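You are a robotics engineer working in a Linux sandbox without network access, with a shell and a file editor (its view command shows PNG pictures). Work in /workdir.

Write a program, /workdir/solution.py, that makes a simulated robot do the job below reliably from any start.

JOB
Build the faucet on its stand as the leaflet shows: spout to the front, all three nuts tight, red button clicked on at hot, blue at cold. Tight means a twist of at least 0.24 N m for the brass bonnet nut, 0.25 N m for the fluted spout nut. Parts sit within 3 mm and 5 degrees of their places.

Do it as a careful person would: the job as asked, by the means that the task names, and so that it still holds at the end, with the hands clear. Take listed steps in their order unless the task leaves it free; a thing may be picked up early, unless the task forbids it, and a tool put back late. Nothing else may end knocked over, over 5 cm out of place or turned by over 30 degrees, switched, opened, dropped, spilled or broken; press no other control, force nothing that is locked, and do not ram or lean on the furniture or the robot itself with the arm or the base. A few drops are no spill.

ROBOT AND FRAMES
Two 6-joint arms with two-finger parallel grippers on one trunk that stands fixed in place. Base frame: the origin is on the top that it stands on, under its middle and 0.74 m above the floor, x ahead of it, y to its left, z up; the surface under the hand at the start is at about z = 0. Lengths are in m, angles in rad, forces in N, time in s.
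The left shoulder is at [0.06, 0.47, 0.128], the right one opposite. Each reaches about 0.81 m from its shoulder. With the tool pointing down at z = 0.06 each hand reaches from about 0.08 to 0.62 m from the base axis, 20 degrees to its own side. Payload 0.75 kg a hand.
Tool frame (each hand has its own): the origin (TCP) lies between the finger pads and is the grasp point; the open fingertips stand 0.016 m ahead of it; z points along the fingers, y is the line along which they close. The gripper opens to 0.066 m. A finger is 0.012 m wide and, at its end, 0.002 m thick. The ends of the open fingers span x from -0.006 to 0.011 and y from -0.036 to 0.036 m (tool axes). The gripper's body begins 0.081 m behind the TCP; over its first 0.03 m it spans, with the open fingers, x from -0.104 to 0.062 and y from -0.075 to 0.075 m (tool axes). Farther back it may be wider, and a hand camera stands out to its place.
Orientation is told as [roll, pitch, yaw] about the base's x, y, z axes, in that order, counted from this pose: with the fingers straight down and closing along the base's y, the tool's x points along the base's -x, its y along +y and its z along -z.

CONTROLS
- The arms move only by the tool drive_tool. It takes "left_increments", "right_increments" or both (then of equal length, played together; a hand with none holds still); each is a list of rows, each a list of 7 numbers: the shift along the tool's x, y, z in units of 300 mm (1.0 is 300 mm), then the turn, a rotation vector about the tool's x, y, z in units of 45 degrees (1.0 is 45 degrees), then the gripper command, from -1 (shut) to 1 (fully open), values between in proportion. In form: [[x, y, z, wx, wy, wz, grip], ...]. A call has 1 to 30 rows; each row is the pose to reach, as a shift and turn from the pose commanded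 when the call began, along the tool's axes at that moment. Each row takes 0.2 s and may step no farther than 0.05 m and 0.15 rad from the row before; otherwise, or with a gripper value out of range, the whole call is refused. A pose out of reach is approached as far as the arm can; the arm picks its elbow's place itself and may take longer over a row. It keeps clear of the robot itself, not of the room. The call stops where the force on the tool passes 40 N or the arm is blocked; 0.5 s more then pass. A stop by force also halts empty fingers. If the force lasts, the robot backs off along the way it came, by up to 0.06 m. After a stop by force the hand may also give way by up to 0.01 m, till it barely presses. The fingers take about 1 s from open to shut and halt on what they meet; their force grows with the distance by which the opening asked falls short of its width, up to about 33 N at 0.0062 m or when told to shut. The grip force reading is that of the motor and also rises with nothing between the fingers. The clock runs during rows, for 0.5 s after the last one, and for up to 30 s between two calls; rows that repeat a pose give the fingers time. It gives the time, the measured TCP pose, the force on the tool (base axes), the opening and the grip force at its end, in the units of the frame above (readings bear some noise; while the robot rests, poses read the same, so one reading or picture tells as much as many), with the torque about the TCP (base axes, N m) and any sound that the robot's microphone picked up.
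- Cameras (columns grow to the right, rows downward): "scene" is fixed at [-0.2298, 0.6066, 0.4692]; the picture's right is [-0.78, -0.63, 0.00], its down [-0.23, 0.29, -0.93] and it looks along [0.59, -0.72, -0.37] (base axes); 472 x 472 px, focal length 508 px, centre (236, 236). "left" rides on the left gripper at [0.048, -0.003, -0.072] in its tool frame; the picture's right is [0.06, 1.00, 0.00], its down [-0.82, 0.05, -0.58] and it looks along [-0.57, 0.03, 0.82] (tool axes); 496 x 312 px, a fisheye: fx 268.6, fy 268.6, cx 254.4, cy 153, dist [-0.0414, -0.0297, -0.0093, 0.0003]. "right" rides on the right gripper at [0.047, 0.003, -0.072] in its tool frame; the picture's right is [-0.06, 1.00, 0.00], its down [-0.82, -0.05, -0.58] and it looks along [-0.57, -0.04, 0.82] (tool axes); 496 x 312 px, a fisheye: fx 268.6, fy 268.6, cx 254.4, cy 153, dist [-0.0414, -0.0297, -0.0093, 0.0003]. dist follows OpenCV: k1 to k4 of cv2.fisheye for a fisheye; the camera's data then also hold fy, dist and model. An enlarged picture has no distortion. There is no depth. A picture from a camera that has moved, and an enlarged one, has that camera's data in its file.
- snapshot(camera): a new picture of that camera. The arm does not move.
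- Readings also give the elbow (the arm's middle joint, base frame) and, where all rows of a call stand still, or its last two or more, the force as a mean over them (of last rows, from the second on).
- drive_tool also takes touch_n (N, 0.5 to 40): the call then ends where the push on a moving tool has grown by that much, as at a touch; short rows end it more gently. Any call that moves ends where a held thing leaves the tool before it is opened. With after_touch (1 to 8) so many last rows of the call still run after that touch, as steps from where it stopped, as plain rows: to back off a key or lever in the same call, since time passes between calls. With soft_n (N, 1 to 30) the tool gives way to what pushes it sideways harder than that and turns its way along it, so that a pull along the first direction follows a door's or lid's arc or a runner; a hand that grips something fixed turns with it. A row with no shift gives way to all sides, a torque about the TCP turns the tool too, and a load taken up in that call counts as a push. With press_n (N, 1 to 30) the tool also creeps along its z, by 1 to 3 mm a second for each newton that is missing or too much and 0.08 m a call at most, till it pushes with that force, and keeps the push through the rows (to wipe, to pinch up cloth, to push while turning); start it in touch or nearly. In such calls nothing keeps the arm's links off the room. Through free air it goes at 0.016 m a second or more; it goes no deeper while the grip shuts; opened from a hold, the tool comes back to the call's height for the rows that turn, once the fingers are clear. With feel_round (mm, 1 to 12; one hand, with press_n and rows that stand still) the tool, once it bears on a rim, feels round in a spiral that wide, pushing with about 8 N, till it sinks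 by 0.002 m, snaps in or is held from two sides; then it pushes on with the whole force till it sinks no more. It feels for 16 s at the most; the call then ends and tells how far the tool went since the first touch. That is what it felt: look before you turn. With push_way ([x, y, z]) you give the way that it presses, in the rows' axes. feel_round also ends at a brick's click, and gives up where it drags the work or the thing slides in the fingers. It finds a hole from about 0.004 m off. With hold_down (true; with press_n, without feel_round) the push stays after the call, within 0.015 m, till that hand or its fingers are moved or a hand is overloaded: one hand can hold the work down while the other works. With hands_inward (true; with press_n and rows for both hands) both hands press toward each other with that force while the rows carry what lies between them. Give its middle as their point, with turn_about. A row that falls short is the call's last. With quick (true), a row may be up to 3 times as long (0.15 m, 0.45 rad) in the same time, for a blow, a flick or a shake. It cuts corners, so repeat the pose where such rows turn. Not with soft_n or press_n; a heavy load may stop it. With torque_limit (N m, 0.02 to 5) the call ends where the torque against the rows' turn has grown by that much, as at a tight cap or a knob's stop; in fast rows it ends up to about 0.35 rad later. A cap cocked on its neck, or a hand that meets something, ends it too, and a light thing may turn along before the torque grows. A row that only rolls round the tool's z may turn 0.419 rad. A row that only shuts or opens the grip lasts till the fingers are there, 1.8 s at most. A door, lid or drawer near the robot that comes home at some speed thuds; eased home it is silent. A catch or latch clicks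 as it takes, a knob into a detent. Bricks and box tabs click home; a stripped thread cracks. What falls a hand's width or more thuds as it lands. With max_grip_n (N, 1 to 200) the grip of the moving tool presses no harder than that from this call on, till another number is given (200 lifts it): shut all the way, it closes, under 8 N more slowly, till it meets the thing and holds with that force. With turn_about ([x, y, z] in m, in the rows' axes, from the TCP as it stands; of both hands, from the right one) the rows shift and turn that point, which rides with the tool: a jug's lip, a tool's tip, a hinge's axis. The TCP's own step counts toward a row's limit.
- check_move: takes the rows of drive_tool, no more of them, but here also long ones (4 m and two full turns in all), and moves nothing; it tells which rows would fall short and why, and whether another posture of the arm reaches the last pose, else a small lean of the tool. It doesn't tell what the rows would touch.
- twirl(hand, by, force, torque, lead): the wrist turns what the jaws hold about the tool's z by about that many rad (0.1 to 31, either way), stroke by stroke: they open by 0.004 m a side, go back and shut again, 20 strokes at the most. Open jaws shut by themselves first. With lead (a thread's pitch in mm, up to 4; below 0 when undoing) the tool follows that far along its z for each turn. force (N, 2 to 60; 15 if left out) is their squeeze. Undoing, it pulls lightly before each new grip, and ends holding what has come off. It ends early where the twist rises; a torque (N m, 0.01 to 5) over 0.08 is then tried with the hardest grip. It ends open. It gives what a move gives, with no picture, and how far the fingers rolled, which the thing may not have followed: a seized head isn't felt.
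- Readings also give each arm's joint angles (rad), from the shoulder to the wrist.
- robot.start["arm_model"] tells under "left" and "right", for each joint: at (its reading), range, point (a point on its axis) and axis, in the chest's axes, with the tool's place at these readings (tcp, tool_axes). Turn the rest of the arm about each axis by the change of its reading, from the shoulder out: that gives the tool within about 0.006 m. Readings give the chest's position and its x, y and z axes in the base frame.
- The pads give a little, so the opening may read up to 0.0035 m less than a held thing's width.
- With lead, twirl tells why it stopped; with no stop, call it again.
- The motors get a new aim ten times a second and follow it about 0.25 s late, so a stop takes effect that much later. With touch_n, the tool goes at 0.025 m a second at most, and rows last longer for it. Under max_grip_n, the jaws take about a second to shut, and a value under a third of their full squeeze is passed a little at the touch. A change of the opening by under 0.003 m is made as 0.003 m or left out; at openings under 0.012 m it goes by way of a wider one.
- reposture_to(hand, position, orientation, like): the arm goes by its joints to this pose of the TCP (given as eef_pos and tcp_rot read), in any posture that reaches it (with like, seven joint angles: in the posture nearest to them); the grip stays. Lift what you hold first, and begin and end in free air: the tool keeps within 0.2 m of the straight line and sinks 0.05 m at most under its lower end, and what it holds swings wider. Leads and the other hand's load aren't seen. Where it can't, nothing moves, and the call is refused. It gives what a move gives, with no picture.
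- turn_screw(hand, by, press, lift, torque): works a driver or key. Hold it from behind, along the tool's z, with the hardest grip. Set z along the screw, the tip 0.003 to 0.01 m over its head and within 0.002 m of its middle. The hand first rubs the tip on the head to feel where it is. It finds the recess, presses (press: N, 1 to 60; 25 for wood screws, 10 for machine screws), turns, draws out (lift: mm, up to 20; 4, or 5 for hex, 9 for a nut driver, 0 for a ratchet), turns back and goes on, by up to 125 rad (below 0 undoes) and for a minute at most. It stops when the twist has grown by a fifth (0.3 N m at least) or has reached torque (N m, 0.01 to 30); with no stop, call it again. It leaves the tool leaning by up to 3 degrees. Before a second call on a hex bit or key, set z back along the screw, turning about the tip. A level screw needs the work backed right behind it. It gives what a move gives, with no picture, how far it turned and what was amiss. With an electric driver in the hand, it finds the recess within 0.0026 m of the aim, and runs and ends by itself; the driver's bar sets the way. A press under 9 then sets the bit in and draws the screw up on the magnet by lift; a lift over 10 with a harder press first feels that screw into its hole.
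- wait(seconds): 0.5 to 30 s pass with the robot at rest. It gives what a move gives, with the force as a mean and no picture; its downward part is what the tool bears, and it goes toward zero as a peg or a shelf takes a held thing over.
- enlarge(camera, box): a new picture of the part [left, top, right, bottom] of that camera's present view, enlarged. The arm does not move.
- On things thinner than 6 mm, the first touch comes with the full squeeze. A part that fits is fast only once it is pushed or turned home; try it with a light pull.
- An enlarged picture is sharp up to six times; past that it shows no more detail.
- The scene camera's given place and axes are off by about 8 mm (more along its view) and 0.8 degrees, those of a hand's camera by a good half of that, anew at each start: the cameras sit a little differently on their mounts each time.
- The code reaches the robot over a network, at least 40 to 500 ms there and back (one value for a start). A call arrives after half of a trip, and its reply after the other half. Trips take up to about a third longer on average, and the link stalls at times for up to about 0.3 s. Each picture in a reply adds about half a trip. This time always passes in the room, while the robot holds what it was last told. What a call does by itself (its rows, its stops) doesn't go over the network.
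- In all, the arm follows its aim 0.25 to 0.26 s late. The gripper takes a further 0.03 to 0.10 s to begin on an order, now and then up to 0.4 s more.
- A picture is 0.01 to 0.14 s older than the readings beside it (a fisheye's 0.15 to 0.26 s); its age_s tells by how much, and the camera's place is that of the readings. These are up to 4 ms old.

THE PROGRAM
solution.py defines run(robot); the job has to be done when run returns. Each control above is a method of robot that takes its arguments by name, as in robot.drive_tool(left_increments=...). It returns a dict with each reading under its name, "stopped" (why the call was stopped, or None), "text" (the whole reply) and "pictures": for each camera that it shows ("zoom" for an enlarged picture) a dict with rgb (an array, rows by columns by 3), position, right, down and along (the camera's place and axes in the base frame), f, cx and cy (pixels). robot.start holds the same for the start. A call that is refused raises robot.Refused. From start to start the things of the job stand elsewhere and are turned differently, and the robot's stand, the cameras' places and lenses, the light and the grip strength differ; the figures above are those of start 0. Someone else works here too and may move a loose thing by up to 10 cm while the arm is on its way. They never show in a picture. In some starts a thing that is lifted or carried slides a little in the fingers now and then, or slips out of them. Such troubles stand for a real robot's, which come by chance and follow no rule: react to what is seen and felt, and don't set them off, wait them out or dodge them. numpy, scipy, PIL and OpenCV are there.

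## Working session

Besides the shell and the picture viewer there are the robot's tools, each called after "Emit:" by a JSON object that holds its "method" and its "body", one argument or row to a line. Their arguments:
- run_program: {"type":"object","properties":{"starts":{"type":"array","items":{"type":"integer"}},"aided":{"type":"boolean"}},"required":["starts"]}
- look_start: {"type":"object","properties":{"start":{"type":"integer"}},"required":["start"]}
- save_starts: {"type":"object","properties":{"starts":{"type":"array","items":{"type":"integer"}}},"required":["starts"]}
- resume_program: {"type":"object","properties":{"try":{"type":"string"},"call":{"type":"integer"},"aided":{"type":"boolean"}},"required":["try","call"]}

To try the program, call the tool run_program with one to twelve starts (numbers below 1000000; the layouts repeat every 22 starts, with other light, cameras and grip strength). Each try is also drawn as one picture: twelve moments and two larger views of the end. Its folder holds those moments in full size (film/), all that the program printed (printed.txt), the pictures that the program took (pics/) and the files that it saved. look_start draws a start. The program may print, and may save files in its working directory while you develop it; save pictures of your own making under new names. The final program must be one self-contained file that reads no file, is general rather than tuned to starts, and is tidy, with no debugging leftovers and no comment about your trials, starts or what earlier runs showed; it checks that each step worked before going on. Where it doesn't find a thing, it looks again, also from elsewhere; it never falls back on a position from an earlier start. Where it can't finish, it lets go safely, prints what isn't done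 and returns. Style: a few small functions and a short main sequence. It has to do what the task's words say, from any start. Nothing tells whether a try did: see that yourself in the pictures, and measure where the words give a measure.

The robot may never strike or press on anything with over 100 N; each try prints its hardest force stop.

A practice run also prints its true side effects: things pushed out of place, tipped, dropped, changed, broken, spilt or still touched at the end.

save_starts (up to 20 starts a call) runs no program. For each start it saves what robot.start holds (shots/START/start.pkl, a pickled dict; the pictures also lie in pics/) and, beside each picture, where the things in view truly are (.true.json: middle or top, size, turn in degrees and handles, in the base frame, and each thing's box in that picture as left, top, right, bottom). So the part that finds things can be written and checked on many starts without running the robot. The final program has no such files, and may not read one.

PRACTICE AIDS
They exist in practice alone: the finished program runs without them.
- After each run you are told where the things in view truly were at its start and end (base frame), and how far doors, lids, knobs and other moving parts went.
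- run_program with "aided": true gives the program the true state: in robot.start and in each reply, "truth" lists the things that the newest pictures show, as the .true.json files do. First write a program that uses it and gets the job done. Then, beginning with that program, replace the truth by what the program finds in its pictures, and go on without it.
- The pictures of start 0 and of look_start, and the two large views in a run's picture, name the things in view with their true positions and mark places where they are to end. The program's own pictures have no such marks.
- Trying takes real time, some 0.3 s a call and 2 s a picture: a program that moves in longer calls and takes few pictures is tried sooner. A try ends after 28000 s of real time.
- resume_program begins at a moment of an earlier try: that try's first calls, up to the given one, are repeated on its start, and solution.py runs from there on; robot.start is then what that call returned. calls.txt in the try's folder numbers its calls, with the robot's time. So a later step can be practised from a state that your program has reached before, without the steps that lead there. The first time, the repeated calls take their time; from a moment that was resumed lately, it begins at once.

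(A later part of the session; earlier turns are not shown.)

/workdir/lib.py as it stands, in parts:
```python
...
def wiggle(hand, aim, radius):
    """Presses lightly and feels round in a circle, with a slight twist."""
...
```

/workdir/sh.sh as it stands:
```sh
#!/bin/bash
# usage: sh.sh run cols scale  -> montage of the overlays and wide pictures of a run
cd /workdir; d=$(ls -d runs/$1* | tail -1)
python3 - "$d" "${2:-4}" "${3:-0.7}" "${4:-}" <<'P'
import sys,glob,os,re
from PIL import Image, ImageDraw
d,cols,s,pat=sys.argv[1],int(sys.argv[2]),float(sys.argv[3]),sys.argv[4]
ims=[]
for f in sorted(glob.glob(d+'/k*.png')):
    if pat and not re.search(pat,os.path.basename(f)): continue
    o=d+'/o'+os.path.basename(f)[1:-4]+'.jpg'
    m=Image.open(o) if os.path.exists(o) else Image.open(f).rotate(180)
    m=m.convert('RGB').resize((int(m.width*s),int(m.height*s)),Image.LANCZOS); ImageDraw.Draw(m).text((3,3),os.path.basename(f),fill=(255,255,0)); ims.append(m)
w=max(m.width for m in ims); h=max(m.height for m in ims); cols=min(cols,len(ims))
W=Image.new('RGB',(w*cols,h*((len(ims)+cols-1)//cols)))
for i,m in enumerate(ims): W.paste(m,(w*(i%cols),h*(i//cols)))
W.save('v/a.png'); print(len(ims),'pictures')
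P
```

Emit:
{"method": "run_program", "body": {
  "starts": [32,33,34,36,37,38,39,40,41,42],
  "aided": true
}}

```text
start 32: the program crashed; ended at 376 s after 235 calls; force stops 0; side effects: none; picture: runs/057_start32/film.png
truly, at the start (base frame, m): chrome deck plate middle [0.409, -0.08, 0.019], turned -90.0 degrees; valve cartridge middle [0.246, 0.115, 0.047], turned -90.0 degrees; fiber gasket middle [0.246, 0.172, 0.022], turned -90.0 degrees; chrome dome middle [0.316, 0.128, 0.031], turned -90.0 degrees; cross handle middle [0.186, 0.198, 0.012], turned 100.0 degrees; spout seal ring middle [0.44, -0.325, 0.022], turned -90.0 degrees; valve cartridge middle [0.246, -0.275, 0.047], turned -90.0 degrees; fiber gasket middle [0.246, -0.332, 0.022], turned -90.0 degrees; chrome dome middle [0.316, -0.288, 0.031], turned -90.0 degrees; cross handle middle [0.358, -0.392, 0.022], turned -67.0 degrees; spout seal ring middle [0.44, -0.395, 0.022], turned -90.0 degrees; swing spout middle [0.439, 0.169, 0.045], turned -180.0 degrees; spray diverter middle [0.483, -0.423, 0.018], turned -177.0 degrees; brass bonnet nut middle [0.252, 0.235, 0.023], turned -90.0 degrees; red index button middle [0.382, 0.185, 0.019], turned -90.0 degrees; brass bonnet nut middle [0.252, -0.395, 0.023], turned -90.0 degrees
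truly, at the end (base frame, m): chrome deck plate middle [0.29, -0.08, 0.049], turned -90.0 degrees; valve cartridge middle [0.246, 0.115, 0.047], turned -90.0 degrees; fiber gasket middle [0.246, 0.172, 0.022], turned -90.0 degrees; chrome dome middle [0.316, 0.128, 0.031], turned -90.0 degrees; cross handle middle [0.186, 0.198, 0.012], turned 100.0 degrees; spout seal ring middle [0.29, -0.079, 0.058], turned -120.0 degrees; valve cartridge middle [0.246, -0.275, 0.047], turned -90.0 degrees; fiber gasket middle [0.246, -0.332, 0.022], turned -90.0 degrees; chrome dome middle [0.316, -0.288, 0.031], turned -90.0 degrees; cross handle middle [0.358, -0.392, 0.022], turned -67.0 degrees; spout seal ring middle [0.44, -0.395, 0.022], turned -90.0 degrees; swing spout middle [0.439, 0.169, 0.045], turned -180.0 degrees; spray diverter middle [0.289, -0.08, 0.11], turned -86.0 degrees; brass bonnet nut middle [0.252, 0.235, 0.023], turned -90.0 degrees; red index button middle [0.382, 0.185, 0.019], turned -90.0 degrees; brass bonnet nut middle [0.252, -0.395, 0.023], turned -90.0 degrees
Traceback (most recent call last):
  File "solution.py", line 1644, in run
    pick_up(bench, relay); part = lay_down(bench, relay.hand, relay.goal)
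    ~~~~~~~^^^^^^^^^^^^^^
  File "solution.py", line 1198, in pick_up
    part = carry.part
           ^^^^^^^^^^
AttributeError: 'NoneType' object has no attribute 'part'

start 33: the program ran to its end; ended at 1276 s after 885 calls; force stops 0; side effects: none; picture: runs/057_start33/film.png
truly, at the start (base frame, m): chrome deck plate middle [0.509, -0.08, 0.019], turned -90.0 degrees; valve cartridge middle [0.346, 0.115, 0.047], turned -90.0 degrees; fiber gasket middle [0.346, 0.172, 0.022], turned -90.0 degrees; chrome dome middle [0.416, 0.128, 0.031], turned -90.0 degrees; cross handle middle [0.421, 0.285, 0.012], turned 178.0 degrees; spout seal ring middle [0.54, -0.325, 0.022], turned -90.0 degrees; valve cartridge middle [0.346, -0.275, 0.047], turned -90.0 degrees; fiber gasket middle [0.346, -0.332, 0.022], turned -90.0 degrees; chrome dome middle [0.416, -0.288, 0.031], turned -90.0 degrees; cross handle middle [0.468, -0.409, 0.022], turned 107.0 degrees; spout seal ring middle [0.54, -0.395, 0.022], turned -90.0 degrees; swing spout middle [0.539, 0.169, 0.045], turned -180.0 degrees; spray diverter middle [0.428, -0.343, 0.03], turned -82.0 degrees; brass bonnet nut middle [0.352, 0.235, 0.023], turned -90.0 degrees; red index button middle [0.482, 0.185, 0.019], turned -90.0 degrees; brass bonnet nut middle [0.352, -0.395, 0.023], turned -90.0 degrees
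truly, at the end (base frame, m): chrome deck plate middle [0.388, -0.079, 0.049], turned -90.0 degrees; valve cartridge middle [0.346, 0.115, 0.047], turned -90.0 degrees; fiber gasket middle [0.346, 0.172, 0.022], turned -90.0 degrees; chrome dome middle [0.416, 0.128, 0.031], turned -90.0 degrees; cross handle middle [0.422, 0.286, 0.012], turned 176.0 degrees; spout seal ring middle [0.389, -0.077, 0.116], turned -129.0 degrees; valve cartridge middle [0.346, -0.275, 0.047], turned -90.0 degrees; fiber gasket middle [0.346, -0.332, 0.022], turned -90.0 degrees; chrome dome middle [0.416, -0.288, 0.031], turned -90.0 degrees; cross handle middle [0.468, -0.409, 0.022], turned 107.0 degrees; swing spout middle [0.539, 0.169, 0.045], turned -180.0 degrees; spray diverter middle [0.389, -0.08, 0.11], turned -60.0 degrees; brass bonnet nut middle [0.352, 0.235, 0.023], turned -90.0 degrees; red index button middle [0.482, 0.185, 0.019], turned -90.0 degrees; brass bonnet nut middle [0.352, -0.395, 0.023], turned -90.0 degrees; blue index button middle [0.482, 0.12, 0.019], turned -90.0 degrees
the deck plate does not go on; trying again
the seal ring does not go home; trying again
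the seal ring does not go home; trying again
the seal ring does not go home; trying again
the seal ring does not go home; trying again
the seal ring does not go home; trying again
the seal ring does not go home; trying again
the seal ring does not go home; trying again

start 34: the program crashed; ended at 594 s after 281 calls; force stops 0; side effects: none; picture: runs/057_start34/film.png
truly, at the start (base frame, m): chrome deck plate middle [0.409, -0.08, 0.019], turned -90.0 degrees; valve cartridge middle [0.246, 0.115, 0.047], turned -90.0 degrees; fiber gasket middle [0.246, 0.172, 0.022], turned -90.0 degrees; chrome dome middle [0.316, 0.128, 0.031], turned -90.0 degrees; cross handle middle [0.329, 0.218, 0.022], turned -90.0 degrees; spout seal ring middle [0.44, -0.325, 0.022], turned -90.0 degrees; valve cartridge middle [0.246, -0.275, 0.047], turned -90.0 degrees; fiber gasket middle [0.246, -0.332, 0.022], turned -90.0 degrees; chrome dome middle [0.316, -0.288, 0.031], turned -90.0 degrees; cross handle middle [0.362, -0.401, 0.022], turned -113.0 degrees; spout seal ring middle [0.44, -0.395, 0.022], turned -90.0 degrees; swing spout middle [0.439, 0.169, 0.045], turned -180.0 degrees; spray diverter middle [0.472, -0.443, 0.018], turned 170.0 degrees; brass bonnet nut middle [0.252, 0.235, 0.023], turned -90.0 degrees; red index button middle [0.382, 0.185, 0.019], turned -90.0 degrees; brass bonnet nut middle [0.252, -0.395, 0.023], turned -90.0 degrees
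truly, at the end (base frame, m): chrome deck plate middle [0.29, -0.079, 0.049], turned -90.0 degrees; valve cartridge middle [0.246, 0.115, 0.047], turned -90.0 degrees; fiber gasket middle [0.246, 0.172, 0.022], turned -90.0 degrees; chrome dome middle [0.316, 0.128, 0.031], turned -90.0 degrees; cross handle middle [0.329, 0.218, 0.022], turned -90.0 degrees; spout seal ring middle [0.288, -0.08, 0.058], turned -120.0 degrees; valve cartridge middle [0.246, -0.275, 0.047], turned -90.0 degrees; fiber gasket middle [0.246, -0.332, 0.022], turned -90.0 degrees; chrome dome middle [0.316, -0.288, 0.031], turned -90.0 degrees; cross handle middle [0.362, -0.401, 0.022], turned -113.0 degrees; spout seal ring middle [0.44, -0.395, 0.022], turned -90.0 degrees; swing spout middle [0.439, 0.169, 0.045], turned -180.0 degrees; spray diverter middle [0.289, -0.08, 0.11], turned -46.0 degrees; brass bonnet nut middle [0.252, 0.235, 0.023], turned -90.0 degrees; red index button middle [0.382, 0.185, 0.019], turned -90.0 degrees; brass bonnet nut middle [0.252, -0.395, 0.023], turned -90.0 degrees
the deck plate cannot be reached; trying again
the deck plate cannot be reached; trying again
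Traceback (most recent call last):
  File "solution.py", line 1644, in run
    pick_up(bench, relay); part = lay_down(bench, relay.hand, relay.goal)
    ~~~~~~~^^^^^^^^^^^^^^
  File "solution.py", line 1198, in pick_up
    part = carry.part
           ^^^^^^^^^^
AttributeError: 'NoneType' object has no attribute 'part'

start 36: the program crashed; ended at 414 s after 221 calls; force stops 0; side effects: none; picture: runs/057_start36/film.png
truly, at the start (base frame, m): chrome deck plate middle [0.509, -0.08, 0.019], turned -90.0 degrees; valve cartridge middle [0.346, 0.115, 0.047], turned -90.0 degrees; fiber gasket middle [0.346, 0.172, 0.022], turned -90.0 degrees; chrome dome middle [0.416, 0.128, 0.031], turned -90.0 degrees; cross handle middle [0.417, 0.306, 0.01], turned 106.0 degrees; spout seal ring middle [0.54, -0.325, 0.022], turned -90.0 degrees; valve cartridge middle [0.346, -0.275, 0.047], turned -90.0 degrees; fiber gasket middle [0.346, -0.332, 0.022], turned -90.0 degrees; chrome dome middle [0.416, -0.288, 0.031], turned -90.0 degrees; cross handle middle [0.429, -0.378, 0.022], turned -90.0 degrees; spout seal ring middle [0.54, -0.395, 0.022], turned -90.0 degrees; swing spout middle [0.539, 0.169, 0.045], turned -180.0 degrees; spray diverter middle [0.473, -0.445, 0.018], turned 13.0 degrees; brass bonnet nut middle [0.352, 0.235, 0.023], turned -90.0 degrees; red index button middle [0.482, 0.185, 0.019], turned -90.0 degrees; brass bonnet nut middle [0.352, -0.395, 0.023], turned -90.0 degrees
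truly, at the end (base frame, m): chrome deck plate middle [0.39, -0.079, 0.049], turned -90.0 degrees; valve cartridge middle [0.346, 0.115, 0.047], turned -90.0 degrees; fiber gasket middle [0.346, 0.172, 0.022], turned -90.0 degrees; chrome dome middle [0.416, 0.128, 0.031], turned -90.0 degrees; cross handle middle [0.417, 0.306, 0.01], turned 106.0 degrees; spout seal ring middle [0.389, -0.081, 0.058], turned -120.0 degrees; valve cartridge middle [0.346, -0.275, 0.047], turned -90.0 degrees; fiber gasket middle [0.346, -0.332, 0.022], turned -90.0 degrees; chrome dome middle [0.416, -0.288, 0.031], turned -90.0 degrees; cross handle middle [0.429, -0.378, 0.022], turned -90.0 degrees; spout seal ring middle [0.54, -0.395, 0.022], turned -90.0 degrees; swing spout middle [0.539, 0.169, 0.045], turned -180.0 degrees; spray diverter middle [0.389, -0.08, 0.11], turned 59.0 degrees; brass bonnet nut middle [0.352, 0.235, 0.023], turned -90.0 degrees; red index button middle [0.482, 0.185, 0.019], turned -90.0 degrees; brass bonnet nut middle [0.352, -0.395, 0.023], turned -90.0 degrees
Traceback (most recent call last):
  File "solution.py", line 1644, in run
    pick_up(bench, relay); part = lay_down(bench, relay.hand, relay.goal)
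    ~~~~~~~^^^^^^^^^^^^^^
  File "solution.py", line 1198, in pick_up
    part = carry.part
           ^^^^^^^^^^
AttributeError: 'NoneType' object has no attribute 'part'

start 37: the program crashed; ended at 398 s after 226 calls; force stops 0; side effects: none; picture: runs/057_start37/film.png
truly, at the start (base frame, m): chrome deck plate middle [0.409, -0.08, 0.019], turned -90.0 degrees; valve cartridge middle [0.246, 0.115, 0.047], turned -90.0 degrees; fiber gasket middle [0.246, 0.172, 0.022], turned -90.0 degrees; chrome dome middle [0.316, 0.128, 0.031], turned -90.0 degrees; cross handle middle [0.188, 0.171, 0.012], turned 1.0 degrees; spout seal ring middle [0.44, -0.325, 0.022], turned -90.0 degrees; valve cartridge middle [0.246, -0.275, 0.047], turned -90.0 degrees; fiber gasket middle [0.246, -0.332, 0.022], turned -90.0 degrees; chrome dome middle [0.328, -0.275, 0.031], turned -72.0 degrees; cross handle middle [0.329, -0.378, 0.022], turned -90.0 degrees; spout seal ring middle [0.44, -0.395, 0.022], turned -90.0 degrees; swing spout middle [0.439, 0.169, 0.045], turned -180.0 degrees; spray diverter middle [0.483, -0.42, 0.018], turned -102.0 degrees; brass bonnet nut middle [0.252, 0.235, 0.023], turned -90.0 degrees; red index button middle [0.367, 0.17, 0.019], turned -162.0 degrees; brass bonnet nut middle [0.235, -0.391, 0.023], turned 30.0 degrees
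truly, at the end (base frame, m): chrome deck plate middle [0.289, -0.08, 0.049], turned -90.0 degrees; valve cartridge middle [0.246, 0.115, 0.047], turned -90.0 degrees; fiber gasket middle [0.246, 0.172, 0.022], turned -90.0 degrees; chrome dome middle [0.316, 0.128, 0.031], turned -90.0 degrees; cross handle middle [0.188, 0.171, 0.012], turned 1.0 degrees; spout seal ring middle [0.289, -0.081, 0.058], turned -120.0 degrees; valve cartridge middle [0.246, -0.275, 0.047], turned -90.0 degrees; fiber gasket middle [0.246, -0.332, 0.022], turned -90.0 degrees; chrome dome middle [0.328, -0.275, 0.031], turned -72.0 degrees; cross handle middle [0.329, -0.378, 0.022], turned -90.0 degrees; spout seal ring middle [0.44, -0.395, 0.022], turned -90.0 degrees; swing spout middle [0.439, 0.169, 0.045], turned -180.0 degrees; spray diverter middle [0.29, -0.08, 0.11], turned -15.0 degrees; brass bonnet nut middle [0.252, 0.235, 0.023], turned -90.0 degrees; red index button middle [0.367, 0.17, 0.019], turned -162.0 degrees; brass bonnet nut middle [0.235, -0.391, 0.023], turned 30.0 degrees
Traceback (most recent call last):
  File "solution.py", line 1644, in run
    pick_up(bench, relay); part = lay_down(bench, relay.hand, relay.goal)
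    ~~~~~~~^^^^^^^^^^^^^^
  File "solution.py", line 1198, in pick_up
    part = carry.part
           ^^^^^^^^^^
AttributeError: 'NoneType' object has no attribute 'part'

start 38: the program crashed; ended at 485 s after 325 calls; force stops 0; side effects: none; picture: runs/057_start38/film.png
truly, at the start (base frame, m): chrome deck plate middle [0.509, -0.08, 0.019], turned -90.0 degrees; valve cartridge middle [0.346, 0.115, 0.047], turned -90.0 degrees; fiber gasket middle [0.346, 0.172, 0.022], turned -90.0 degrees; chrome dome middle [0.416, 0.128, 0.031], turned -90.0 degrees; cross handle middle [0.429, 0.218, 0.022], turned -90.0 degrees; spout seal ring middle [0.54, -0.325, 0.022], turned -90.0 degrees; valve cartridge middle [0.346, -0.275, 0.047], turned -90.0 degrees; fiber gasket middle [0.346, -0.332, 0.022], turned -90.0 degrees; chrome dome middle [0.416, -0.288, 0.031], turned -90.0 degrees; cross handle middle [0.46, -0.399, 0.022], turned 74.0 degrees; spout seal ring middle [0.54, -0.395, 0.022], turned -90.0 degrees; swing spout middle [0.539, 0.169, 0.045], turned -180.0 degrees; spray diverter middle [0.484, -0.33, 0.03], turned -90.0 degrees; brass bonnet nut middle [0.352, 0.235, 0.023], turned -90.0 degrees; red index button middle [0.482, 0.185, 0.019], turned -90.0 degrees; brass bonnet nut middle [0.352, -0.395, 0.023], turned -90.0 degrees
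truly, at the end (base frame, m): chrome deck plate middle [0.388, -0.081, 0.049], turned -90.0 degrees; valve cartridge middle [0.346, 0.115, 0.047], turned -90.0 degrees; fiber gasket middle [0.346, 0.172, 0.022], turned -90.0 degrees; chrome dome middle [0.416, 0.128, 0.031], turned -90.0 degrees; cross handle middle [0.429, 0.218, 0.022], turned -90.0 degrees; spout seal ring middle [0.389, -0.081, 0.058], turned -178.0 degrees; valve cartridge middle [0.346, -0.275, 0.047], turned -90.0 degrees; fiber gasket middle [0.346, -0.332, 0.022], turned -90.0 degrees; chrome dome middle [0.416, -0.288, 0.031], turned -90.0 degrees; cross handle middle [0.46, -0.399, 0.022], turned 74.0 degrees; spout seal ring middle [0.54, -0.395, 0.022], turned -90.0 degrees; swing spout middle [0.539, 0.169, 0.045], turned -180.0 degrees; spray diverter middle [0.39, -0.08, 0.11], turned -60.0 degrees; brass bonnet nut middle [0.352, 0.235, 0.023], turned -90.0 degrees; red index button middle [0.482, 0.185, 0.019], turned -90.0 degrees; brass bonnet nut middle [0.352, -0.395, 0.023], turned -90.0 degrees
Traceback (most recent call last):
  File "solution.py", line 1644, in run
    pick_up(bench, relay); part = lay_down(bench, relay.hand, relay.goal)
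    ~~~~~~~^^^^^^^^^^^^^^
  File "solution.py", line 1198, in pick_up
    part = carry.part
           ^^^^^^^^^^
AttributeError: 'NoneType' object has no attribute 'part'

start 39: the program crashed; ended at 423 s after 227 calls; force stops 0; side effects: none; picture: runs/057_start39/film.png
truly, at the start (base frame, m): chrome deck plate middle [0.409, -0.08, 0.019], turned -90.0 degrees; valve cartridge middle [0.246, 0.115, 0.047], turned -90.0 degrees; fiber gasket middle [0.246, 0.172, 0.022], turned -90.0 degrees; chrome dome middle [0.316, 0.128, 0.031], turned -90.0 degrees; cross handle middle [0.171, 0.206, 0.01], turned -68.0 degrees; spout seal ring middle [0.44, -0.325, 0.022], turned -90.0 degrees; valve cartridge middle [0.246, -0.275, 0.047], turned -90.0 degrees; fiber gasket middle [0.246, -0.332, 0.022], turned -90.0 degrees; chrome dome middle [0.316, -0.288, 0.031], turned -90.0 degrees; cross handle middle [0.329, -0.378, 0.022], turned -90.0 degrees; spout seal ring middle [0.44, -0.395, 0.022], turned -90.0 degrees; swing spout middle [0.439, 0.169, 0.045], turned -180.0 degrees; spray diverter middle [0.384, -0.33, 0.03], turned -90.0 degrees; brass bonnet nut middle [0.252, 0.235, 0.023], turned -90.0 degrees; red index button middle [0.382, 0.185, 0.019], turned -90.0 degrees; brass bonnet nut middle [0.252, -0.395, 0.023], turned -90.0 degrees
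truly, at the end (base frame, m): chrome deck plate middle [0.29, -0.079, 0.049], turned -90.0 degrees; valve cartridge middle [0.246, 0.115, 0.047], turned -90.0 degrees; fiber gasket middle [0.246, 0.172, 0.022], turned -90.0 degrees; chrome dome middle [0.316, 0.128, 0.031], turned -90.0 degrees; cross handle middle [0.171, 0.206, 0.01], turned -68.0 degrees; spout seal ring middle [0.29, -0.079, 0.058], turned -125.0 degrees; valve cartridge middle [0.246, -0.275, 0.047], turned -90.0 degrees; fiber gasket middle [0.246, -0.332, 0.022], turned -90.0 degrees; chrome dome middle [0.316, -0.288, 0.031], turned -90.0 degrees; cross handle middle [0.329, -0.378, 0.022], turned -90.0 degrees; spout seal ring middle [0.44, -0.395, 0.022], turned -90.0 degrees; swing spout middle [0.439, 0.169, 0.045], turned -180.0 degrees; spray diverter middle [0.29, -0.079, 0.11], turned -60.0 degrees; brass bonnet nut middle [0.252, 0.235, 0.023], turned -90.0 degrees; red index button middle [0.382, 0.185, 0.019], turned -90.0 degrees; brass bonnet nut middle [0.252, -0.395, 0.023], turned -90.0 degrees
Traceback (most recent call last):
  File "solution.py", line 1644, in run
    pick_up(bench, relay); part = lay_down(bench, relay.hand, relay.goal)
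    ~~~~~~~^^^^^^^^^^^^^^
  File "solution.py", line 1198, in pick_up
    part = carry.part
           ^^^^^^^^^^
AttributeError: 'NoneType' object has no attribute 'part'

start 40: the program crashed; ended at 452 s after 228 calls; force stops 0; side effects: none; picture: runs/057_start40/film.png
truly, at the start (base frame, m): chrome deck plate middle [0.409, -0.08, 0.019], turned -90.0 degrees; valve cartridge middle [0.246, 0.115, 0.047], turned -90.0 degrees; fiber gasket middle [0.246, 0.172, 0.022], turned -90.0 degrees; chrome dome middle [0.316, 0.128, 0.031], turned -90.0 degrees; cross handle middle [0.15, 0.133, 0.01], turned 147.0 degrees; spout seal ring middle [0.44, -0.325, 0.022], turned -90.0 degrees; valve cartridge middle [0.246, -0.275, 0.047], turned -90.0 degrees; fiber gasket middle [0.246, -0.332, 0.022], turned -90.0 degrees; chrome dome middle [0.316, -0.288, 0.031], turned -90.0 degrees; cross handle middle [0.329, -0.395, 0.022], turned -130.0 degrees; spout seal ring middle [0.44, -0.395, 0.022], turned -90.0 degrees; swing spout middle [0.439, 0.169, 0.045], turned -180.0 degrees; spray diverter middle [0.416, -0.442, 0.018], turned 42.0 degrees; brass bonnet nut middle [0.244, 0.239, 0.023], turned -39.0 degrees; red index button middle [0.382, 0.185, 0.019], turned -90.0 degrees; brass bonnet nut middle [0.252, -0.395, 0.023], turned -90.0 degrees
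truly, at the end (base frame, m): chrome deck plate middle [0.29, -0.079, 0.049], turned -90.0 degrees; valve cartridge middle [0.246, 0.115, 0.047], turned -90.0 degrees; fiber gasket middle [0.246, 0.172, 0.022], turned -90.0 degrees; chrome dome middle [0.316, 0.128, 0.031], turned -90.0 degrees; cross handle middle [0.15, 0.133, 0.01], turned 147.0 degrees; spout seal ring middle [0.29, -0.081, 0.058], turned -123.0 degrees; valve cartridge middle [0.246, -0.275, 0.047], turned -90.0 degrees; fiber gasket middle [0.246, -0.332, 0.022], turned -90.0 degrees; chrome dome middle [0.316, -0.288, 0.031], turned -90.0 degrees; cross handle middle [0.329, -0.395, 0.022], turned -130.0 degrees; spout seal ring middle [0.44, -0.395, 0.022], turned -90.0 degrees; swing spout middle [0.439, 0.169, 0.045], turned -180.0 degrees; spray diverter middle [0.289, -0.08, 0.11], turned 7.0 degrees; brass bonnet nut middle [0.244, 0.239, 0.023], turned -39.0 degrees; red index button middle [0.382, 0.185, 0.019], turned -90.0 degrees; brass bonnet nut middle [0.252, -0.395, 0.023], turned -90.0 degrees
Traceback (most recent call last):
  File "solution.py", line 1644, in run
    pick_up(bench, relay); part = lay_down(bench, relay.hand, relay.goal)
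    ~~~~~~~^^^^^^^^^^^^^^
  File "solution.py", line 1198, in pick_up
    part = carry.part
           ^^^^^^^^^^
AttributeError: 'NoneType' object has no attribute 'part'

start 41: the program ran to its end; ended at 705 s after 256 calls; force stops 0; side effects: none; picture: runs/057_start41/film.png
truly, at the start (base frame, m): chrome deck plate middle [0.409, -0.08, 0.019], turned -90.0 degrees; valve cartridge middle [0.246, 0.115, 0.047], turned -90.0 degrees; fiber gasket middle [0.246, 0.172, 0.022], turned -90.0 degrees; chrome dome middle [0.301, 0.144, 0.031], turned -14.0 degrees; cross handle middle [0.329, 0.218, 0.022], turned -90.0 degrees; spout seal ring middle [0.44, -0.325, 0.022], turned -90.0 degrees; valve cartridge middle [0.246, -0.275, 0.047], turned -90.0 degrees; fiber gasket middle [0.246, -0.332, 0.022], turned -90.0 degrees; chrome dome middle [0.316, -0.288, 0.031], turned -90.0 degrees; cross handle middle [0.308, -0.406, 0.022], turned 97.0 degrees; spout seal ring middle [0.44, -0.395, 0.022], turned -90.0 degrees; swing spout middle [0.439, 0.169, 0.045], turned -180.0 degrees; spray diverter middle [0.384, -0.33, 0.03], turned -90.0 degrees; brass bonnet nut middle [0.252, 0.235, 0.023], turned -90.0 degrees; red index button middle [0.382, 0.185, 0.019], turned -90.0 degrees; brass bonnet nut middle [0.236, -0.379, 0.023], turned 15.0 degrees
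truly, at the end (base frame, m): chrome deck plate middle [0.386, -0.06, 0.019], turned -91.0 degrees; valve cartridge middle [0.246, 0.115, 0.047], turned -90.0 degrees; fiber gasket middle [0.246, 0.172, 0.022], turned -90.0 degrees; chrome dome middle [0.301, 0.144, 0.031], turned -14.0 degrees; cross handle middle [0.329, 0.218, 0.022], turned -90.0 degrees; spout seal ring middle [0.44, -0.325, 0.022], turned -90.0 degrees; valve cartridge middle [0.246, -0.275, 0.047], turned -90.0 degrees; fiber gasket middle [0.246, -0.332, 0.022], turned -90.0 degrees; chrome dome middle [0.316, -0.288, 0.031], turned -90.0 degrees; cross handle middle [0.308, -0.406, 0.022], turned 97.0 degrees; spout seal ring middle [0.44, -0.395, 0.022], turned -90.0 degrees; swing spout middle [0.439, 0.169, 0.045], turned -180.0 degrees; spray diverter middle [0.384, -0.33, 0.03], turned -90.0 degrees; brass bonnet nut middle [0.252, 0.235, 0.023], turned -90.0 degrees; red index button middle [0.382, 0.185, 0.019], turned -90.0 degrees; brass bonnet nut middle [0.236, -0.379, 0.023], turned 15.0 degrees
the deck plate is not where it was; trying again
the deck plate cannot be reached; trying again
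the deck plate cannot be reached; trying again
the deck plate cannot be reached; trying again
the deck plate cannot be reached; trying again
the deck plate cannot be reached; trying again
the deck plate cannot be reached; trying again

start 42: the program crashed; ended at 351 s after 218 calls; force stops 0; side effects: none; picture: runs/057_start42/film.png
truly, at the start (base frame, m): chrome deck plate middle [0.509, -0.08, 0.019], turned -90.0 degrees; valve cartridge middle [0.346, 0.115, 0.047], turned -90.0 degrees; fiber gasket middle [0.346, 0.172, 0.022], turned -90.0 degrees; chrome dome middle [0.416, 0.128, 0.031], turned -90.0 degrees; cross handle middle [0.429, 0.218, 0.022], turned -90.0 degrees; spout seal ring middle [0.54, -0.325, 0.022], turned -90.0 degrees; valve cartridge middle [0.346, -0.275, 0.047], turned -90.0 degrees; fiber gasket middle [0.346, -0.332, 0.022], turned -90.0 degrees; chrome dome middle [0.416, -0.288, 0.031], turned -90.0 degrees; cross handle middle [0.429, -0.378, 0.022], turned -90.0 degrees; spout seal ring middle [0.54, -0.395, 0.022], turned -90.0 degrees; swing spout middle [0.539, 0.169, 0.045], turned -180.0 degrees; spray diverter middle [0.499, -0.352, 0.03], turned -34.0 degrees; brass bonnet nut middle [0.352, 0.235, 0.023], turned -90.0 degrees; red index button middle [0.482, 0.185, 0.019], turned -90.0 degrees; brass bonnet nut middle [0.353, -0.378, 0.023], turned -13.0 degrees
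truly, at the end (base frame, m): chrome deck plate middle [0.39, -0.08, 0.049], turned -90.0 degrees; valve cartridge middle [0.346, 0.115, 0.047], turned -90.0 degrees; fiber gasket middle [0.346, 0.172, 0.022], turned -90.0 degrees; chrome dome middle [0.416, 0.128, 0.031], turned -90.0 degrees; cross handle middle [0.429, 0.218, 0.022], turned -90.0 degrees; spout seal ring middle [0.388, -0.08, 0.058], turned -133.0 degrees; valve cartridge middle [0.346, -0.275, 0.047], turned -90.0 degrees; fiber gasket middle [0.346, -0.332, 0.022], turned -90.0 degrees; chrome dome middle [0.416, -0.288, 0.031], turned -90.0 degrees; cross handle middle [0.429, -0.378, 0.022], turned -90.0 degrees; spout seal ring middle [0.54, -0.395, 0.022], turned -90.0 degrees; swing spout middle [0.539, 0.169, 0.045], turned -180.0 degrees; spray diverter middle [0.389, -0.08, 0.11], turned -4.0 degrees; brass bonnet nut middle [0.352, 0.235, 0.023], turned -90.0 degrees; red index button middle [0.482, 0.185, 0.019], turned -90.0 degrees; brass bonnet nut middle [0.353, -0.378, 0.023], turned -13.0 degrees
Traceback (most recent call last):
  File "solution.py", line 1644, in run
    pick_up(bench, relay); part = lay_down(bench, relay.hand, relay.goal)
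    ~~~~~~~^^^^^^^^^^^^^^
  File "solution.py", line 1198, in pick_up
    part = carry.part
           ^^^^^^^^^^
AttributeError: 'NoneType' object has no attribute 'part'
```

```bash
cd /workdir; cat > pk <<'P'
#!/bin/bash
for d in /workdir/runs/$1*; do echo -n "${d##*start}: "; awk '/== direct/{p=1} p' $d/dev.log | sed 's/  */ /g; s/\[ /[/g; s/array//g' | grep -E '^ (over|peek|proud|TROUBLE|set|#|shut|wiggle)|==' | sed -E "s/^ over \[([^ ]+ [^ ]+).*/O[\1]/; s/ peek (k[0-9]+) \(\((\[[^]]*\])\), 'yaw', [-0-9.]+, 'tilt', ([0-9.]+)\).* h([-0-9]+).*/\1\2t\3 h\4/; s/ set seal ring k[0-9]+ //; s/moved \[[^]]*\]//; s/ wiggle.*/W/; s/ shut \[[^]]*\]/G/" | tr '\n' '|' | cut -c1-${2:-700}; echo; done
P
chmod +x pk; ./pk 057
```

```text
32: == direct [0.9 0.5]|G w 38.9 f 1.7|O[0.1 0.2]|k023[1., 1., 58.]t0 h-30| proud 0.6|(0.0 0.0 56.8 y-30 t0.0)  c 0.14 TRUE d[1. 1. -0.8] z56 y-30 t0|== relay|

33: == direct [0.3 1. ]|G w 39.2 f 0.0|O[0. -0.]|k039[2., 2., 116.]t32 h135|k040[2., 2., 116.]t32 h135|W|k041[2., 2., 116.]t32 h135| proud 50.0|k042[2., 2., 116.]t34 h45|k043[2., 2., 116.]t33 h45|W|k044[1., 2., 116.]t30 h45| proud 62.0|k045[1., 2., 116.]t30 h-0|k046[2., 2., 116.]t35 h0|W|k047[0., 4., 116.]t42 h0| proud 45.5|k048[0., 4., 116.]t42 h90|k049[0., 4., 116.]t42 h90|W|k050[0., 4., 116.]t40 h90| proud 64.3| TROUBLE the seal ring does not go home|k051[0., 3., 116.]t40 h135|k052[0., 4., 116.]t42 h135|W|k053[0., 4., 116.]t42 h135| proud 54.0|k054[0., 4., 116.]t42 h45|k055[0., 4., 116.]t43 h45|W|k056[0., 4., 116.]t43 h45| proud 53.9|k057[0., 4., 116.]t42 h0|k058[0., 4., 116.]t43 h0|W|k059[0.

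34: == direct [-0.5 0.9]|G w 39.1 f 0.0|O[0.1 -0.3]|k052[-1., 0., 58.]t0 h-30| proud 0.3|(-0.0 0.0 54.9 y-30 t0.0)  c 0.15 TRUE d[-1. 0. 1.1] z56 y-30 t0|== relay|

36: == direct [-0.9 -0.5]|G w 38.9 f 1.3|O[0.1 0.1]|k023[0., 0., 115.]t16 h135| proud 0.1|(0.0 -0.0 53.4 y-45 t0.0)  c 0.13 TRUE d[-0. -1. 2.6] z56 y-30 t0|== relay|

37: == direct [-0.2 -1. ]|G w 38.9 f 0.8|O[-0.1 -0.5]|k023[1., -1., 58.]t0 h-30| proud 0.6|(-0.0 0.0 58.4 y-30 t0.0)  c 0.09 TRUE d[-0. -1. -2.4] z56 y-30 t0|== relay|

38: == direct [0.5 -0.8]|G w 38.8 f 1.1|G w 38.5 f 0.1|G w 38.8 f 0.9| #237 drive_tool: stopped in row 1 (right hand): the held thing left the tool; the commanded pose is now the measured one|G w 37.8 f 30.9| #250 drive_tool: stopped in row 1 (right hand): the held thing left the tool; the commanded pose is now the measured one|G w 37.8 f 31.1|G w 38.1 f 0.6|O[0.3 0.4]|k034[0., -1., 58.]t0 h135| proud 0.3|(0.0 -0.0 56.2 y-45 t0.0)  c 0.09 TRUE d[-0. -1. -0.2] z56 y-88 t0|== relay|

39: == direct [1. -0.2]|G w 39.1 f 0.0|O[1.1 -0.5]|k023[1., 1., 58.]t0 h150| proud 0.6|(0.0 -0.0 57.1 y-30 t0.0)  c 0.17 TRUE d[1. 1. -1.1] z56 y-35 t0|== relay|

40: == direct [0.8 0.6]|G w 39.0 f 0.0|O[0. -0.4]|k023[0., -1., 58.]t0 h-30| proud -0.1|(0.0 -0.0 56.3 y-30 t0.0)  c 0.11 TRUE d[1. -1. -0.3] z56 y-33 t0|== relay|

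41: 
42: == direct [-0.6 0.8]|G w 39.0 f 0.4|O[0.7 0.3]|k023[-1., 0., 58.]t0 h135| proud 0.2|(-0.0 0.0 54.9 y-45 t0.0)  c 0.18 TRUE d[-1. 0. 1.1] z56 y-43 t0|== relay|
```

```bash
cd /workdir && ./lg 057_start34 170 | grep -E 'plate|TROUBLE' | head -12;  ./lg 057_start41 170 | grep -E 'plate|TROUBLE' | head -12; ./lg 057_start33 200 | grep -vE 'found|tips' | head -24
```

```text
 found deck plate 0.58 (120.0 0.0 12.0 y0 t0.0) 
 found deck plate 0.33 (150.0 -244.0 12.0 y0 t0.0) SPARE
 TROUBLE the deck plate cannot be reached
 found deck plate 0.50 (120.0 0.0 12.0 y2 t0.0) 
 TROUBLE the deck plate cannot be reached
 found deck plate 0.60 (120.0 0.0 12.0 y0 t0.0) 
 plan deck plate right 8.7 (120.0 1.1 30.0 h90 l4) -> (0.0 1.1 60.5 h90 l4)
 pre deck plate k044 (119.8 0.2 12.0 y-0 t0.5) moved [-0.2 0.2 0. 0.4 0.3 -0. ] c 0.77 TRUE d[0.2 -0.2 0. ] z12 y0 t0
 held deck plate k045 (-0.9 -1.4 123.9 y-0 t0.8) moved [-0.3 -0.3 0. -0.2 0.4 -0. ] c 0.60 TRUE d[0.8 0.3 0.1] z121 y0 t1
 found deck plate 0.57 (120.0 0.0 12.0 y0 t0.0) 
 plan deck plate right 3.5 (120.0 1.9 29.5 h90 l0) -> (0.0 1.9 60.0 h90 l0)
 pre deck plate k015 (114.7 0.0 12.0 y1 t1.1) moved [-5.3 0. -0. -1. -0.2 1.3] c 0.04 TRUE d[-17.7 19.8 0. ] z12 y-1 t0
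 TROUBLE the deck plate is not where it was
 found deck plate 0.58 (96.0 20.0 12.0 y178 t0.0) 
 found deck plate 0.35 (152.0 -142.0 12.0 y0 t0.0) SPARE
 TROUBLE the deck plate cannot be reached
 found deck plate 0.57 (96.0 20.0 12.0 y178 t0.0) 
 found deck plate 0.35 (152.0 -144.0 12.0 y0 t0.0) SPARE
 TROUBLE the deck plate cannot be reached
 found deck plate 0.58 (96.0 20.0 12.0 y178 t0.0) 
 found deck plate 0.37 (154.0 -144.0 12.0 y178 t0.0) SPARE
/workdir/runs/057_start33
 locate 1 0.90 [-37.3 12.5 -4.7 -4.5 -4.5 0.9]
 locate 1 0.87 [-3.4 1.5 -0.1 -0. -0.3 0. ]
 locate 1 0.85 [-5.6 1.7 0.6 -0.3 -0.3 -0.1]
 locate 1 0.91 [20.3 -4.3 1.8 1.9 1.4 -2.9]
 plan deck plate right 10.4 (120.0 -1.7 31.0 h90 l17) -> (0.0 -1.7 61.5 h90 l17)
 pre deck plate k015 (120.3 0.5 12.0 y0 t0.2) moved [0.3 0.5 -0. 0.2 0.1 0. ] c 0.74 TRUE d[-0.3 -0.4 0. ] z12 y0 t0
 reach [-0.1 0.9 0.4 0.1 0.1 0. ] [3.2 1.8 3.3]
 shut [-0.4 0.4 -0.8] w 55.6 f 24.0
 lifted w 55.6
 held deck plate k016 (-2.5 -5.3 126.5 y-1 t1.5) moved [-1.4 -4.1 -0. 0. 1.5 -1.2] c 0.29 TRUE d[1.3 4.2 -6.5] z119 y0 t0
 over [-0.1 0.2 82.9 0.2 -0.3 0.1] headroom 86
 sink 4 82.8/10 82.4/9 [-0.2 0.5] [-1.5 -1.8]
 wiggle 1.2 [-1.4 -1.1 81.7]
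 sink 4 81.7/7 80.8/9 [-1.1 -0.3] [-3.2 -2.4]
 wiggle 2.2 [-1. -0.4 79.6]
 sink 4 78.9/6 78.3/7 [-0.9 0.4] [-2.9 -2.4]
 wiggle 2.2 [-0.8 -0.1 77.5]
 sink 4 76.6/7 75.7/10 [-1. 0.4] [0.5 0.5]
 wiggle 3.2 [-0.7 -1.9 72.8]
 sink 4 72.6/12 72.5/17 [-0.7 -1.9] [1.2 -0.7]
 wiggle 2.2 [-0.4 -2.1 72.3]
 sink 4 72.2/11 72.1/10 [-0.3 -1.8] [-9.5 -11.3]
 wiggle 3.2 [-0.1 -1.8 71.7]
```

```bash
cd /workdir && ./lg 057_start38 170 | awk '/== direct/{p=1} p' | grep -vE 'found|tips|locate' | head -32 | sed -E 's/moved \[[^]]*\]//'; ./lg 057_start33 170 | awk '/== direct/{p=1} p' | grep -vE 'found|tips|locate' | head -11;  ./lg 057_start34 170 | grep -E 'found|TROUBLE' | head -32 | cut -c7-70 | paste - -
```

```text
== direct [0.5 -0.8]
 plan seal ring right 4.3 (150.0 -244.1 33.0 h90 l0) -> (1.3 1.3 125.0 h45 l0)
 pre seal ring k019 (150.7 -245.1 20.0 y-0 t0.0)  c 0.40 TRUE d[0.3 0.1 -0. ] z20 y0 t0
 reach [0.8 1.5 1.5 0.3 0. -0. ] [-15.1 -4.5 -0.9]
 shut [1.1 1.6 1.5] w 38.8 f 1.1
 lifted w 38.5
 held seal ring k020 (152.9 -247.3 59.7 y-0 t0.2)  c 0.07 TRUE d[-0.9 2.3 -39.7] z20 y0 t0
 pre seal ring k021 (152.1 -245.1 20.0 y10 t0.0)  c 0.41 TRUE d[-0.2 0.1 -0. ] z20 y0 t0
 reach [0.2 0.1 -0. -0. -0.1 0.1] [3.5 2.1 4.1]
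 shut [0.1 -0.1 -0.5] w 38.5 f 0.1
 lifted w 38.5
 held seal ring k022 (154.4 -244.0 63.6 y10 t0.9)  c 0.01 TRUE d[-1.4 -1. -43.6] z20 y-5 t0
 pre seal ring k023 (153.1 -245.3 20.0 y20 t0.0)  c 0.40 TRUE d[-0.1 0.3 -0. ] z20 y-5 t0
 reach [-0.6 0.6 -0.6 0.1 0.2 0.1] [-12.7 -2.5 0.2]
 shut [-0.5 0.5 -0.6] w 38.8 f 0.9
 lifted w 38.8
 held seal ring k024 (152.2 -246.8 62.1 y20 t0.1)  c 0.05 TRUE d[-1.2 2.8 -42.1] z20 y2 t0
 pre seal ring k025 (150.7 -243.1 20.0 y30 t0.0)  c 0.41 TRUE d[0.3 -0.9 -0. ] z20 y2 t0
 reach [0. -0.2 -0.2 -0.1 0.1 -0.2] [0.7 -0.3 4.1]
 #237 drive_tool: stopped in row 1 (right hand): the held thing left the tool; the commanded pose is now the measured one
 shut [-0.6 -0. -3.4] w 37.8 f 30.9
 lifted w 37.8
 held seal ring k026 (153.3 -249.2 70.9 y30 t1.7)  c 0.05 TRUE d[-1.3 5.2 -50.9] z20 y7 t0
 pre seal ring k028 (151.9 -244.4 20.0 y40 t0.0)  c 0.36 TRUE d[0.1 0.4 -0. ] z20 y7 t0
 reach [0.1 0.4 -0.8 0.1 -0.1 -0.1] [13.3 4.2 -2.4]
 #250 drive_tool: stopped in row 1 (right hand): the held thing left the tool; the commanded pose is now the measured one
 shut [-0.3 -0.4 -0.4] w 37.8 f 31.1
 lifted w 37.8
 held seal ring k029 (152.7 -245.4 59.9 y40 t0.2)  c 0.02 TRUE d[-1.8 0.4 -39.9] z20 y7 t0
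 pre seal ring k030 (151.1 -245.5 20.0 y50 t0.0)  c 0.36 TRUE d[-0.1 0.5 -0. ] z20 y7 t0
 reach [-0.1 0.3 -0.2 0.3 0. 0.4] [9.5 4.2 0.5]
 shut [-0.5 0.2 -1.5] w 38.1 f 0.6
== direct [0.3 1. ]
 plan seal ring right 4.3 (150.0 -244.1 33.0 h90 l0) -> (1.3 1.3 125.0 h45 l0)
 pre seal ring k035 (151.4 -245.3 20.0 y-0 t0.0) moved [1.4 0.7 0. 0. -0. -0. ] c 0.41 TRUE d[-0.4 0.3 -0. ] z20 y0 t0
 reach [0.5 0.8 0.5 0.2 -0. 0.3] [10.8 2.6 -3. ]
 shut [0.3 0.5 1.3] w 39.2 f 0.0
 lifted w 39.2
 held seal ring k036 (152.0 -245.0 59.8 y-0 t0.1) moved [-0. 0.1 0. 0. -0. -0. ] c 0.35 TRUE d[-0. 1. 0.2] z60 y0 t0
 held seal ring k037 (-1.1 -0.1 139.9 y-45 t0.6) moved [-0. -0. 0. -0. -0. 0.] c 0.28 TRUE d[0.1 0.1 -0.9] z138 y-45 t1
 held seal ring k038 (-1.1 -0.1 139.9 y-45 t0.6) moved [-0. -0. 0. -0. -0. 0.] c 0.27 TRUE d[0.1 0.1 -0.9] z138 y-45 t1
 over [0. -0. 8.5 -0.2 0. 0.1] headroom 25
 sink 4 4.6/3 1.0/4 -3.1/-1 [0.2 0.2] [-1. 0.1]
 deck plate 0.58 (120.0 0.0 12.0 y0 t0.0) 	 deck plate 0.33 (150.0 -244.0 12.0 y0 t0.0) SPARE
 seal ring 0.67 (150.0 -246.0 20.0 y0 t0.0) 	 seal ring 0.65 (150.0 -316.0 20.0 y0 t0.0) 
 red button 0.60 (94.0 264.0 12.0 y0 t0.0) 	 blue button 0.72 (92.0 200.0 12.0 y0 t0.0) 
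 gasket 0.60 (-44.0 -252.0 20.4 y0 t0.0) 	 diverter 0.29 (184.0 -364.0 0.0 y0 t0.0) 
 cartridge 0.43 (-44.0 -196.0 12.0 y0 t0.0) 	 cartridge 0.28 (160.0 -4.0 24.0 y90 t92.0) 
 cartridge 0.25 (74.0 -36.0 24.0 y78 t92.0) SPARE	 bonnet nut 0.48 (-38.0 314.0 12.0 y0 t0.0) 
 bonnet nut 0.47 (-38.0 -316.0 12.0 y0 t0.0) 	 dome 0.49 (26.0 -210.0 12.0 y0 t0.0) 
 dome 0.44 (28.0 212.0 12.0 y0 t0.0) 	 handle 0.32 (74.0 -322.0 12.0 y66 t0.0) 
 handle 0.31 (42.0 298.0 12.0 y0 t0.0) 	 spout 0.40 (150.0 172.0 13.0 y94 t3.0) 
 spout nut 0.42 (110.0 -180.0 12.0 y0 t0.0) 	LE the deck plate cannot be reached
 deck plate 0.50 (120.0 0.0 12.0 y2 t0.0) 	 seal ring 0.66 (150.0 -246.0 20.0 y0 t0.0) 
 seal ring 0.64 (150.0 -316.0 20.0 y0 t0.0) 	 red button 0.60 (94.0 264.0 12.0 y0 t0.0) 
 blue button 0.69 (94.0 200.0 12.0 y0 t0.0) 	 gasket 0.60 (-44.0 -252.0 20.4 y0 t0.0) 
 diverter 0.29 (184.0 -364.0 0.0 y0 t0.0) 	 cartridge 0.43 (-44.0 -196.0 12.0 y0 t0.0) 
 cartridge 0.31 (158.0 -8.0 24.0 y84 t92.0) 	 cartridge 0.26 (74.0 -24.0 24.0 y96 t92.0) SPARE
 bonnet nut 0.47 (-38.0 -316.0 12.0 y0 t0.0) 	 bonnet nut 0.47 (-36.0 316.0 12.0 y0 t0.0) 
```

```bash
cd /workdir && cat t2.py t4.py; ./sh.sh 057_start34 4 0.42 'k0(0[89]|1[0-4])_wide'
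```

```text
from side import *
from lib import *
import glob
ims=[]
for run in sys.argv[1:]:
    run=glob.glob('runs/'+run)[0]; t0=time.time()
    S=Survey([load(f)[0] for f in sorted(glob.glob(run+'/k*_wide.png'))])
    free=(LEAFLET==0)&(swollen(relief(POSTS),2*MM)==0); parts=[]
    for k in KINDS:
        t=time.time(); parts+=S.find(k,k.rests,k.count,free); print('%.1fs'%(time.time()-t))
    H=S.clutter(); print(run,len(parts),time.time()-t0)
    im=cv2.applyColorMap(np.clip(H*3000,0,255).astype(np.uint8),cv2.COLORMAP_JET); im[H==0]=60; im[(H==0)&ON_BOARD]=100
    for p in parts: f=footprint(p,0); im[f]=im[f]//2+127
    ims.append(cv2.resize(im[::-1,::-1],None,fx=1.4,fy=1.4))
grid(ims,2,'v/a.png')
import sys, json, glob, pickle, time
import lib
from lib import *
NAME={'plate':deck_plate,'seal ring':seal_ring,'red':red_button,'blue':blue_button,'gasket':gasket,'diverter':diverter,'cartridge':cartridge,'bonnet':bonnet_nut,'dome':dome,'handle':handle,'swing':spout,'spout nut':spout_nut}
HOME={deck_plate:[(120,0,12)],seal_ring:[(150,-246,20),(150,-316,20)],red_button:[(92,266,12)],blue_button:[(92,200,12)],gasket:[(-44,252,20.4),(-44,-252,20.4)],diverter:[(96,-250,12)],cartridge:[(-44,196,12),(-44,-196,12)],bonnet_nut:[(-38,326,12),(-38,-316,12)],dome:[(26,208,12),(26,-208,12)],handle:[(40,298,12),(40,-298,12)],spout:[(149,172,13)],spout_nut:[(110,-180,12)]}
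class R: pass
for s in map(int,sys.argv[1:]):
    r=R(); r.start=pickle.load(open('shots/%d/start.pkl'%s,'rb'))
    x0=0.289 if s in (0,1,3,6,8,10,12,13,15,17,18,19) else 0.389
    T={}
    for f in sorted(glob.glob('shots/%d/pics/*.true.json'%s)):
        for t in json.load(open(f))['things']: T[(t['name'],tuple(t['centre']))]=t
    b=Bench(r)
    for h in b.hands: h.kit=pose((x0,-0.08,0))
    for k,homes in HOME.items():
        ts=[t for t in T.values() if any(n in t['name'] and kk is k for n,kk in NAME.items())]
        for hm in homes:
            p=pose(np.array(hm)*MM)
            if k is spout: p=upright(.149,.172,.012)@rests((90,),3,1)[0]
            else:
                for t in ts:
                    c=np.array(t['centre'])-[x0,-.08,0]
                    if len(homes)==1 or (k is not seal_ring and c[1]*hm[1]>0):
                        p=upright(c[0],c[1],max(t['foot_top_z'][0],0),np.radians(t['yaw']+90))
                        if t['tilt']>80: p=upright(.150,-.286,.012)@rests((150,),90,6.5)[0]
                        elif t['tilt']>3: p=settled(k.shape,p); print('settled',brief(p),t['tilt'],t['foot_top_z'])
            b.loose.append(Part(k,p))
    out=[]
    lib.log=lambda *a: out.append(' '.join(map(str,a)))
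    def pu(bench,c): bench.loose.remove(c.part)
    def ld(bench,c):
        p=Part(c.part.kind,c.goal); bench.loose.append(p); return p
    lib.pick_up, lib.lay_down = pu, ld
    t0=time.time()
    for st in STEPS:
        try: c=fetch(b,st); b.fitted.append(Part(st.kind,raised(c.goal,(st.seat-st.stop)*MM)))
        except Trouble as e: out.append('  TROUBLE %s'%e)
    print(s,'%.1fs'%(time.time()-t0))
    for l in out:
        w=l.split()
        if len(sys.argv)<4 or 'TROUBLE' in l or float(l.split(' (')[0].split()[-1])>9: print(l)
7 pictures
```

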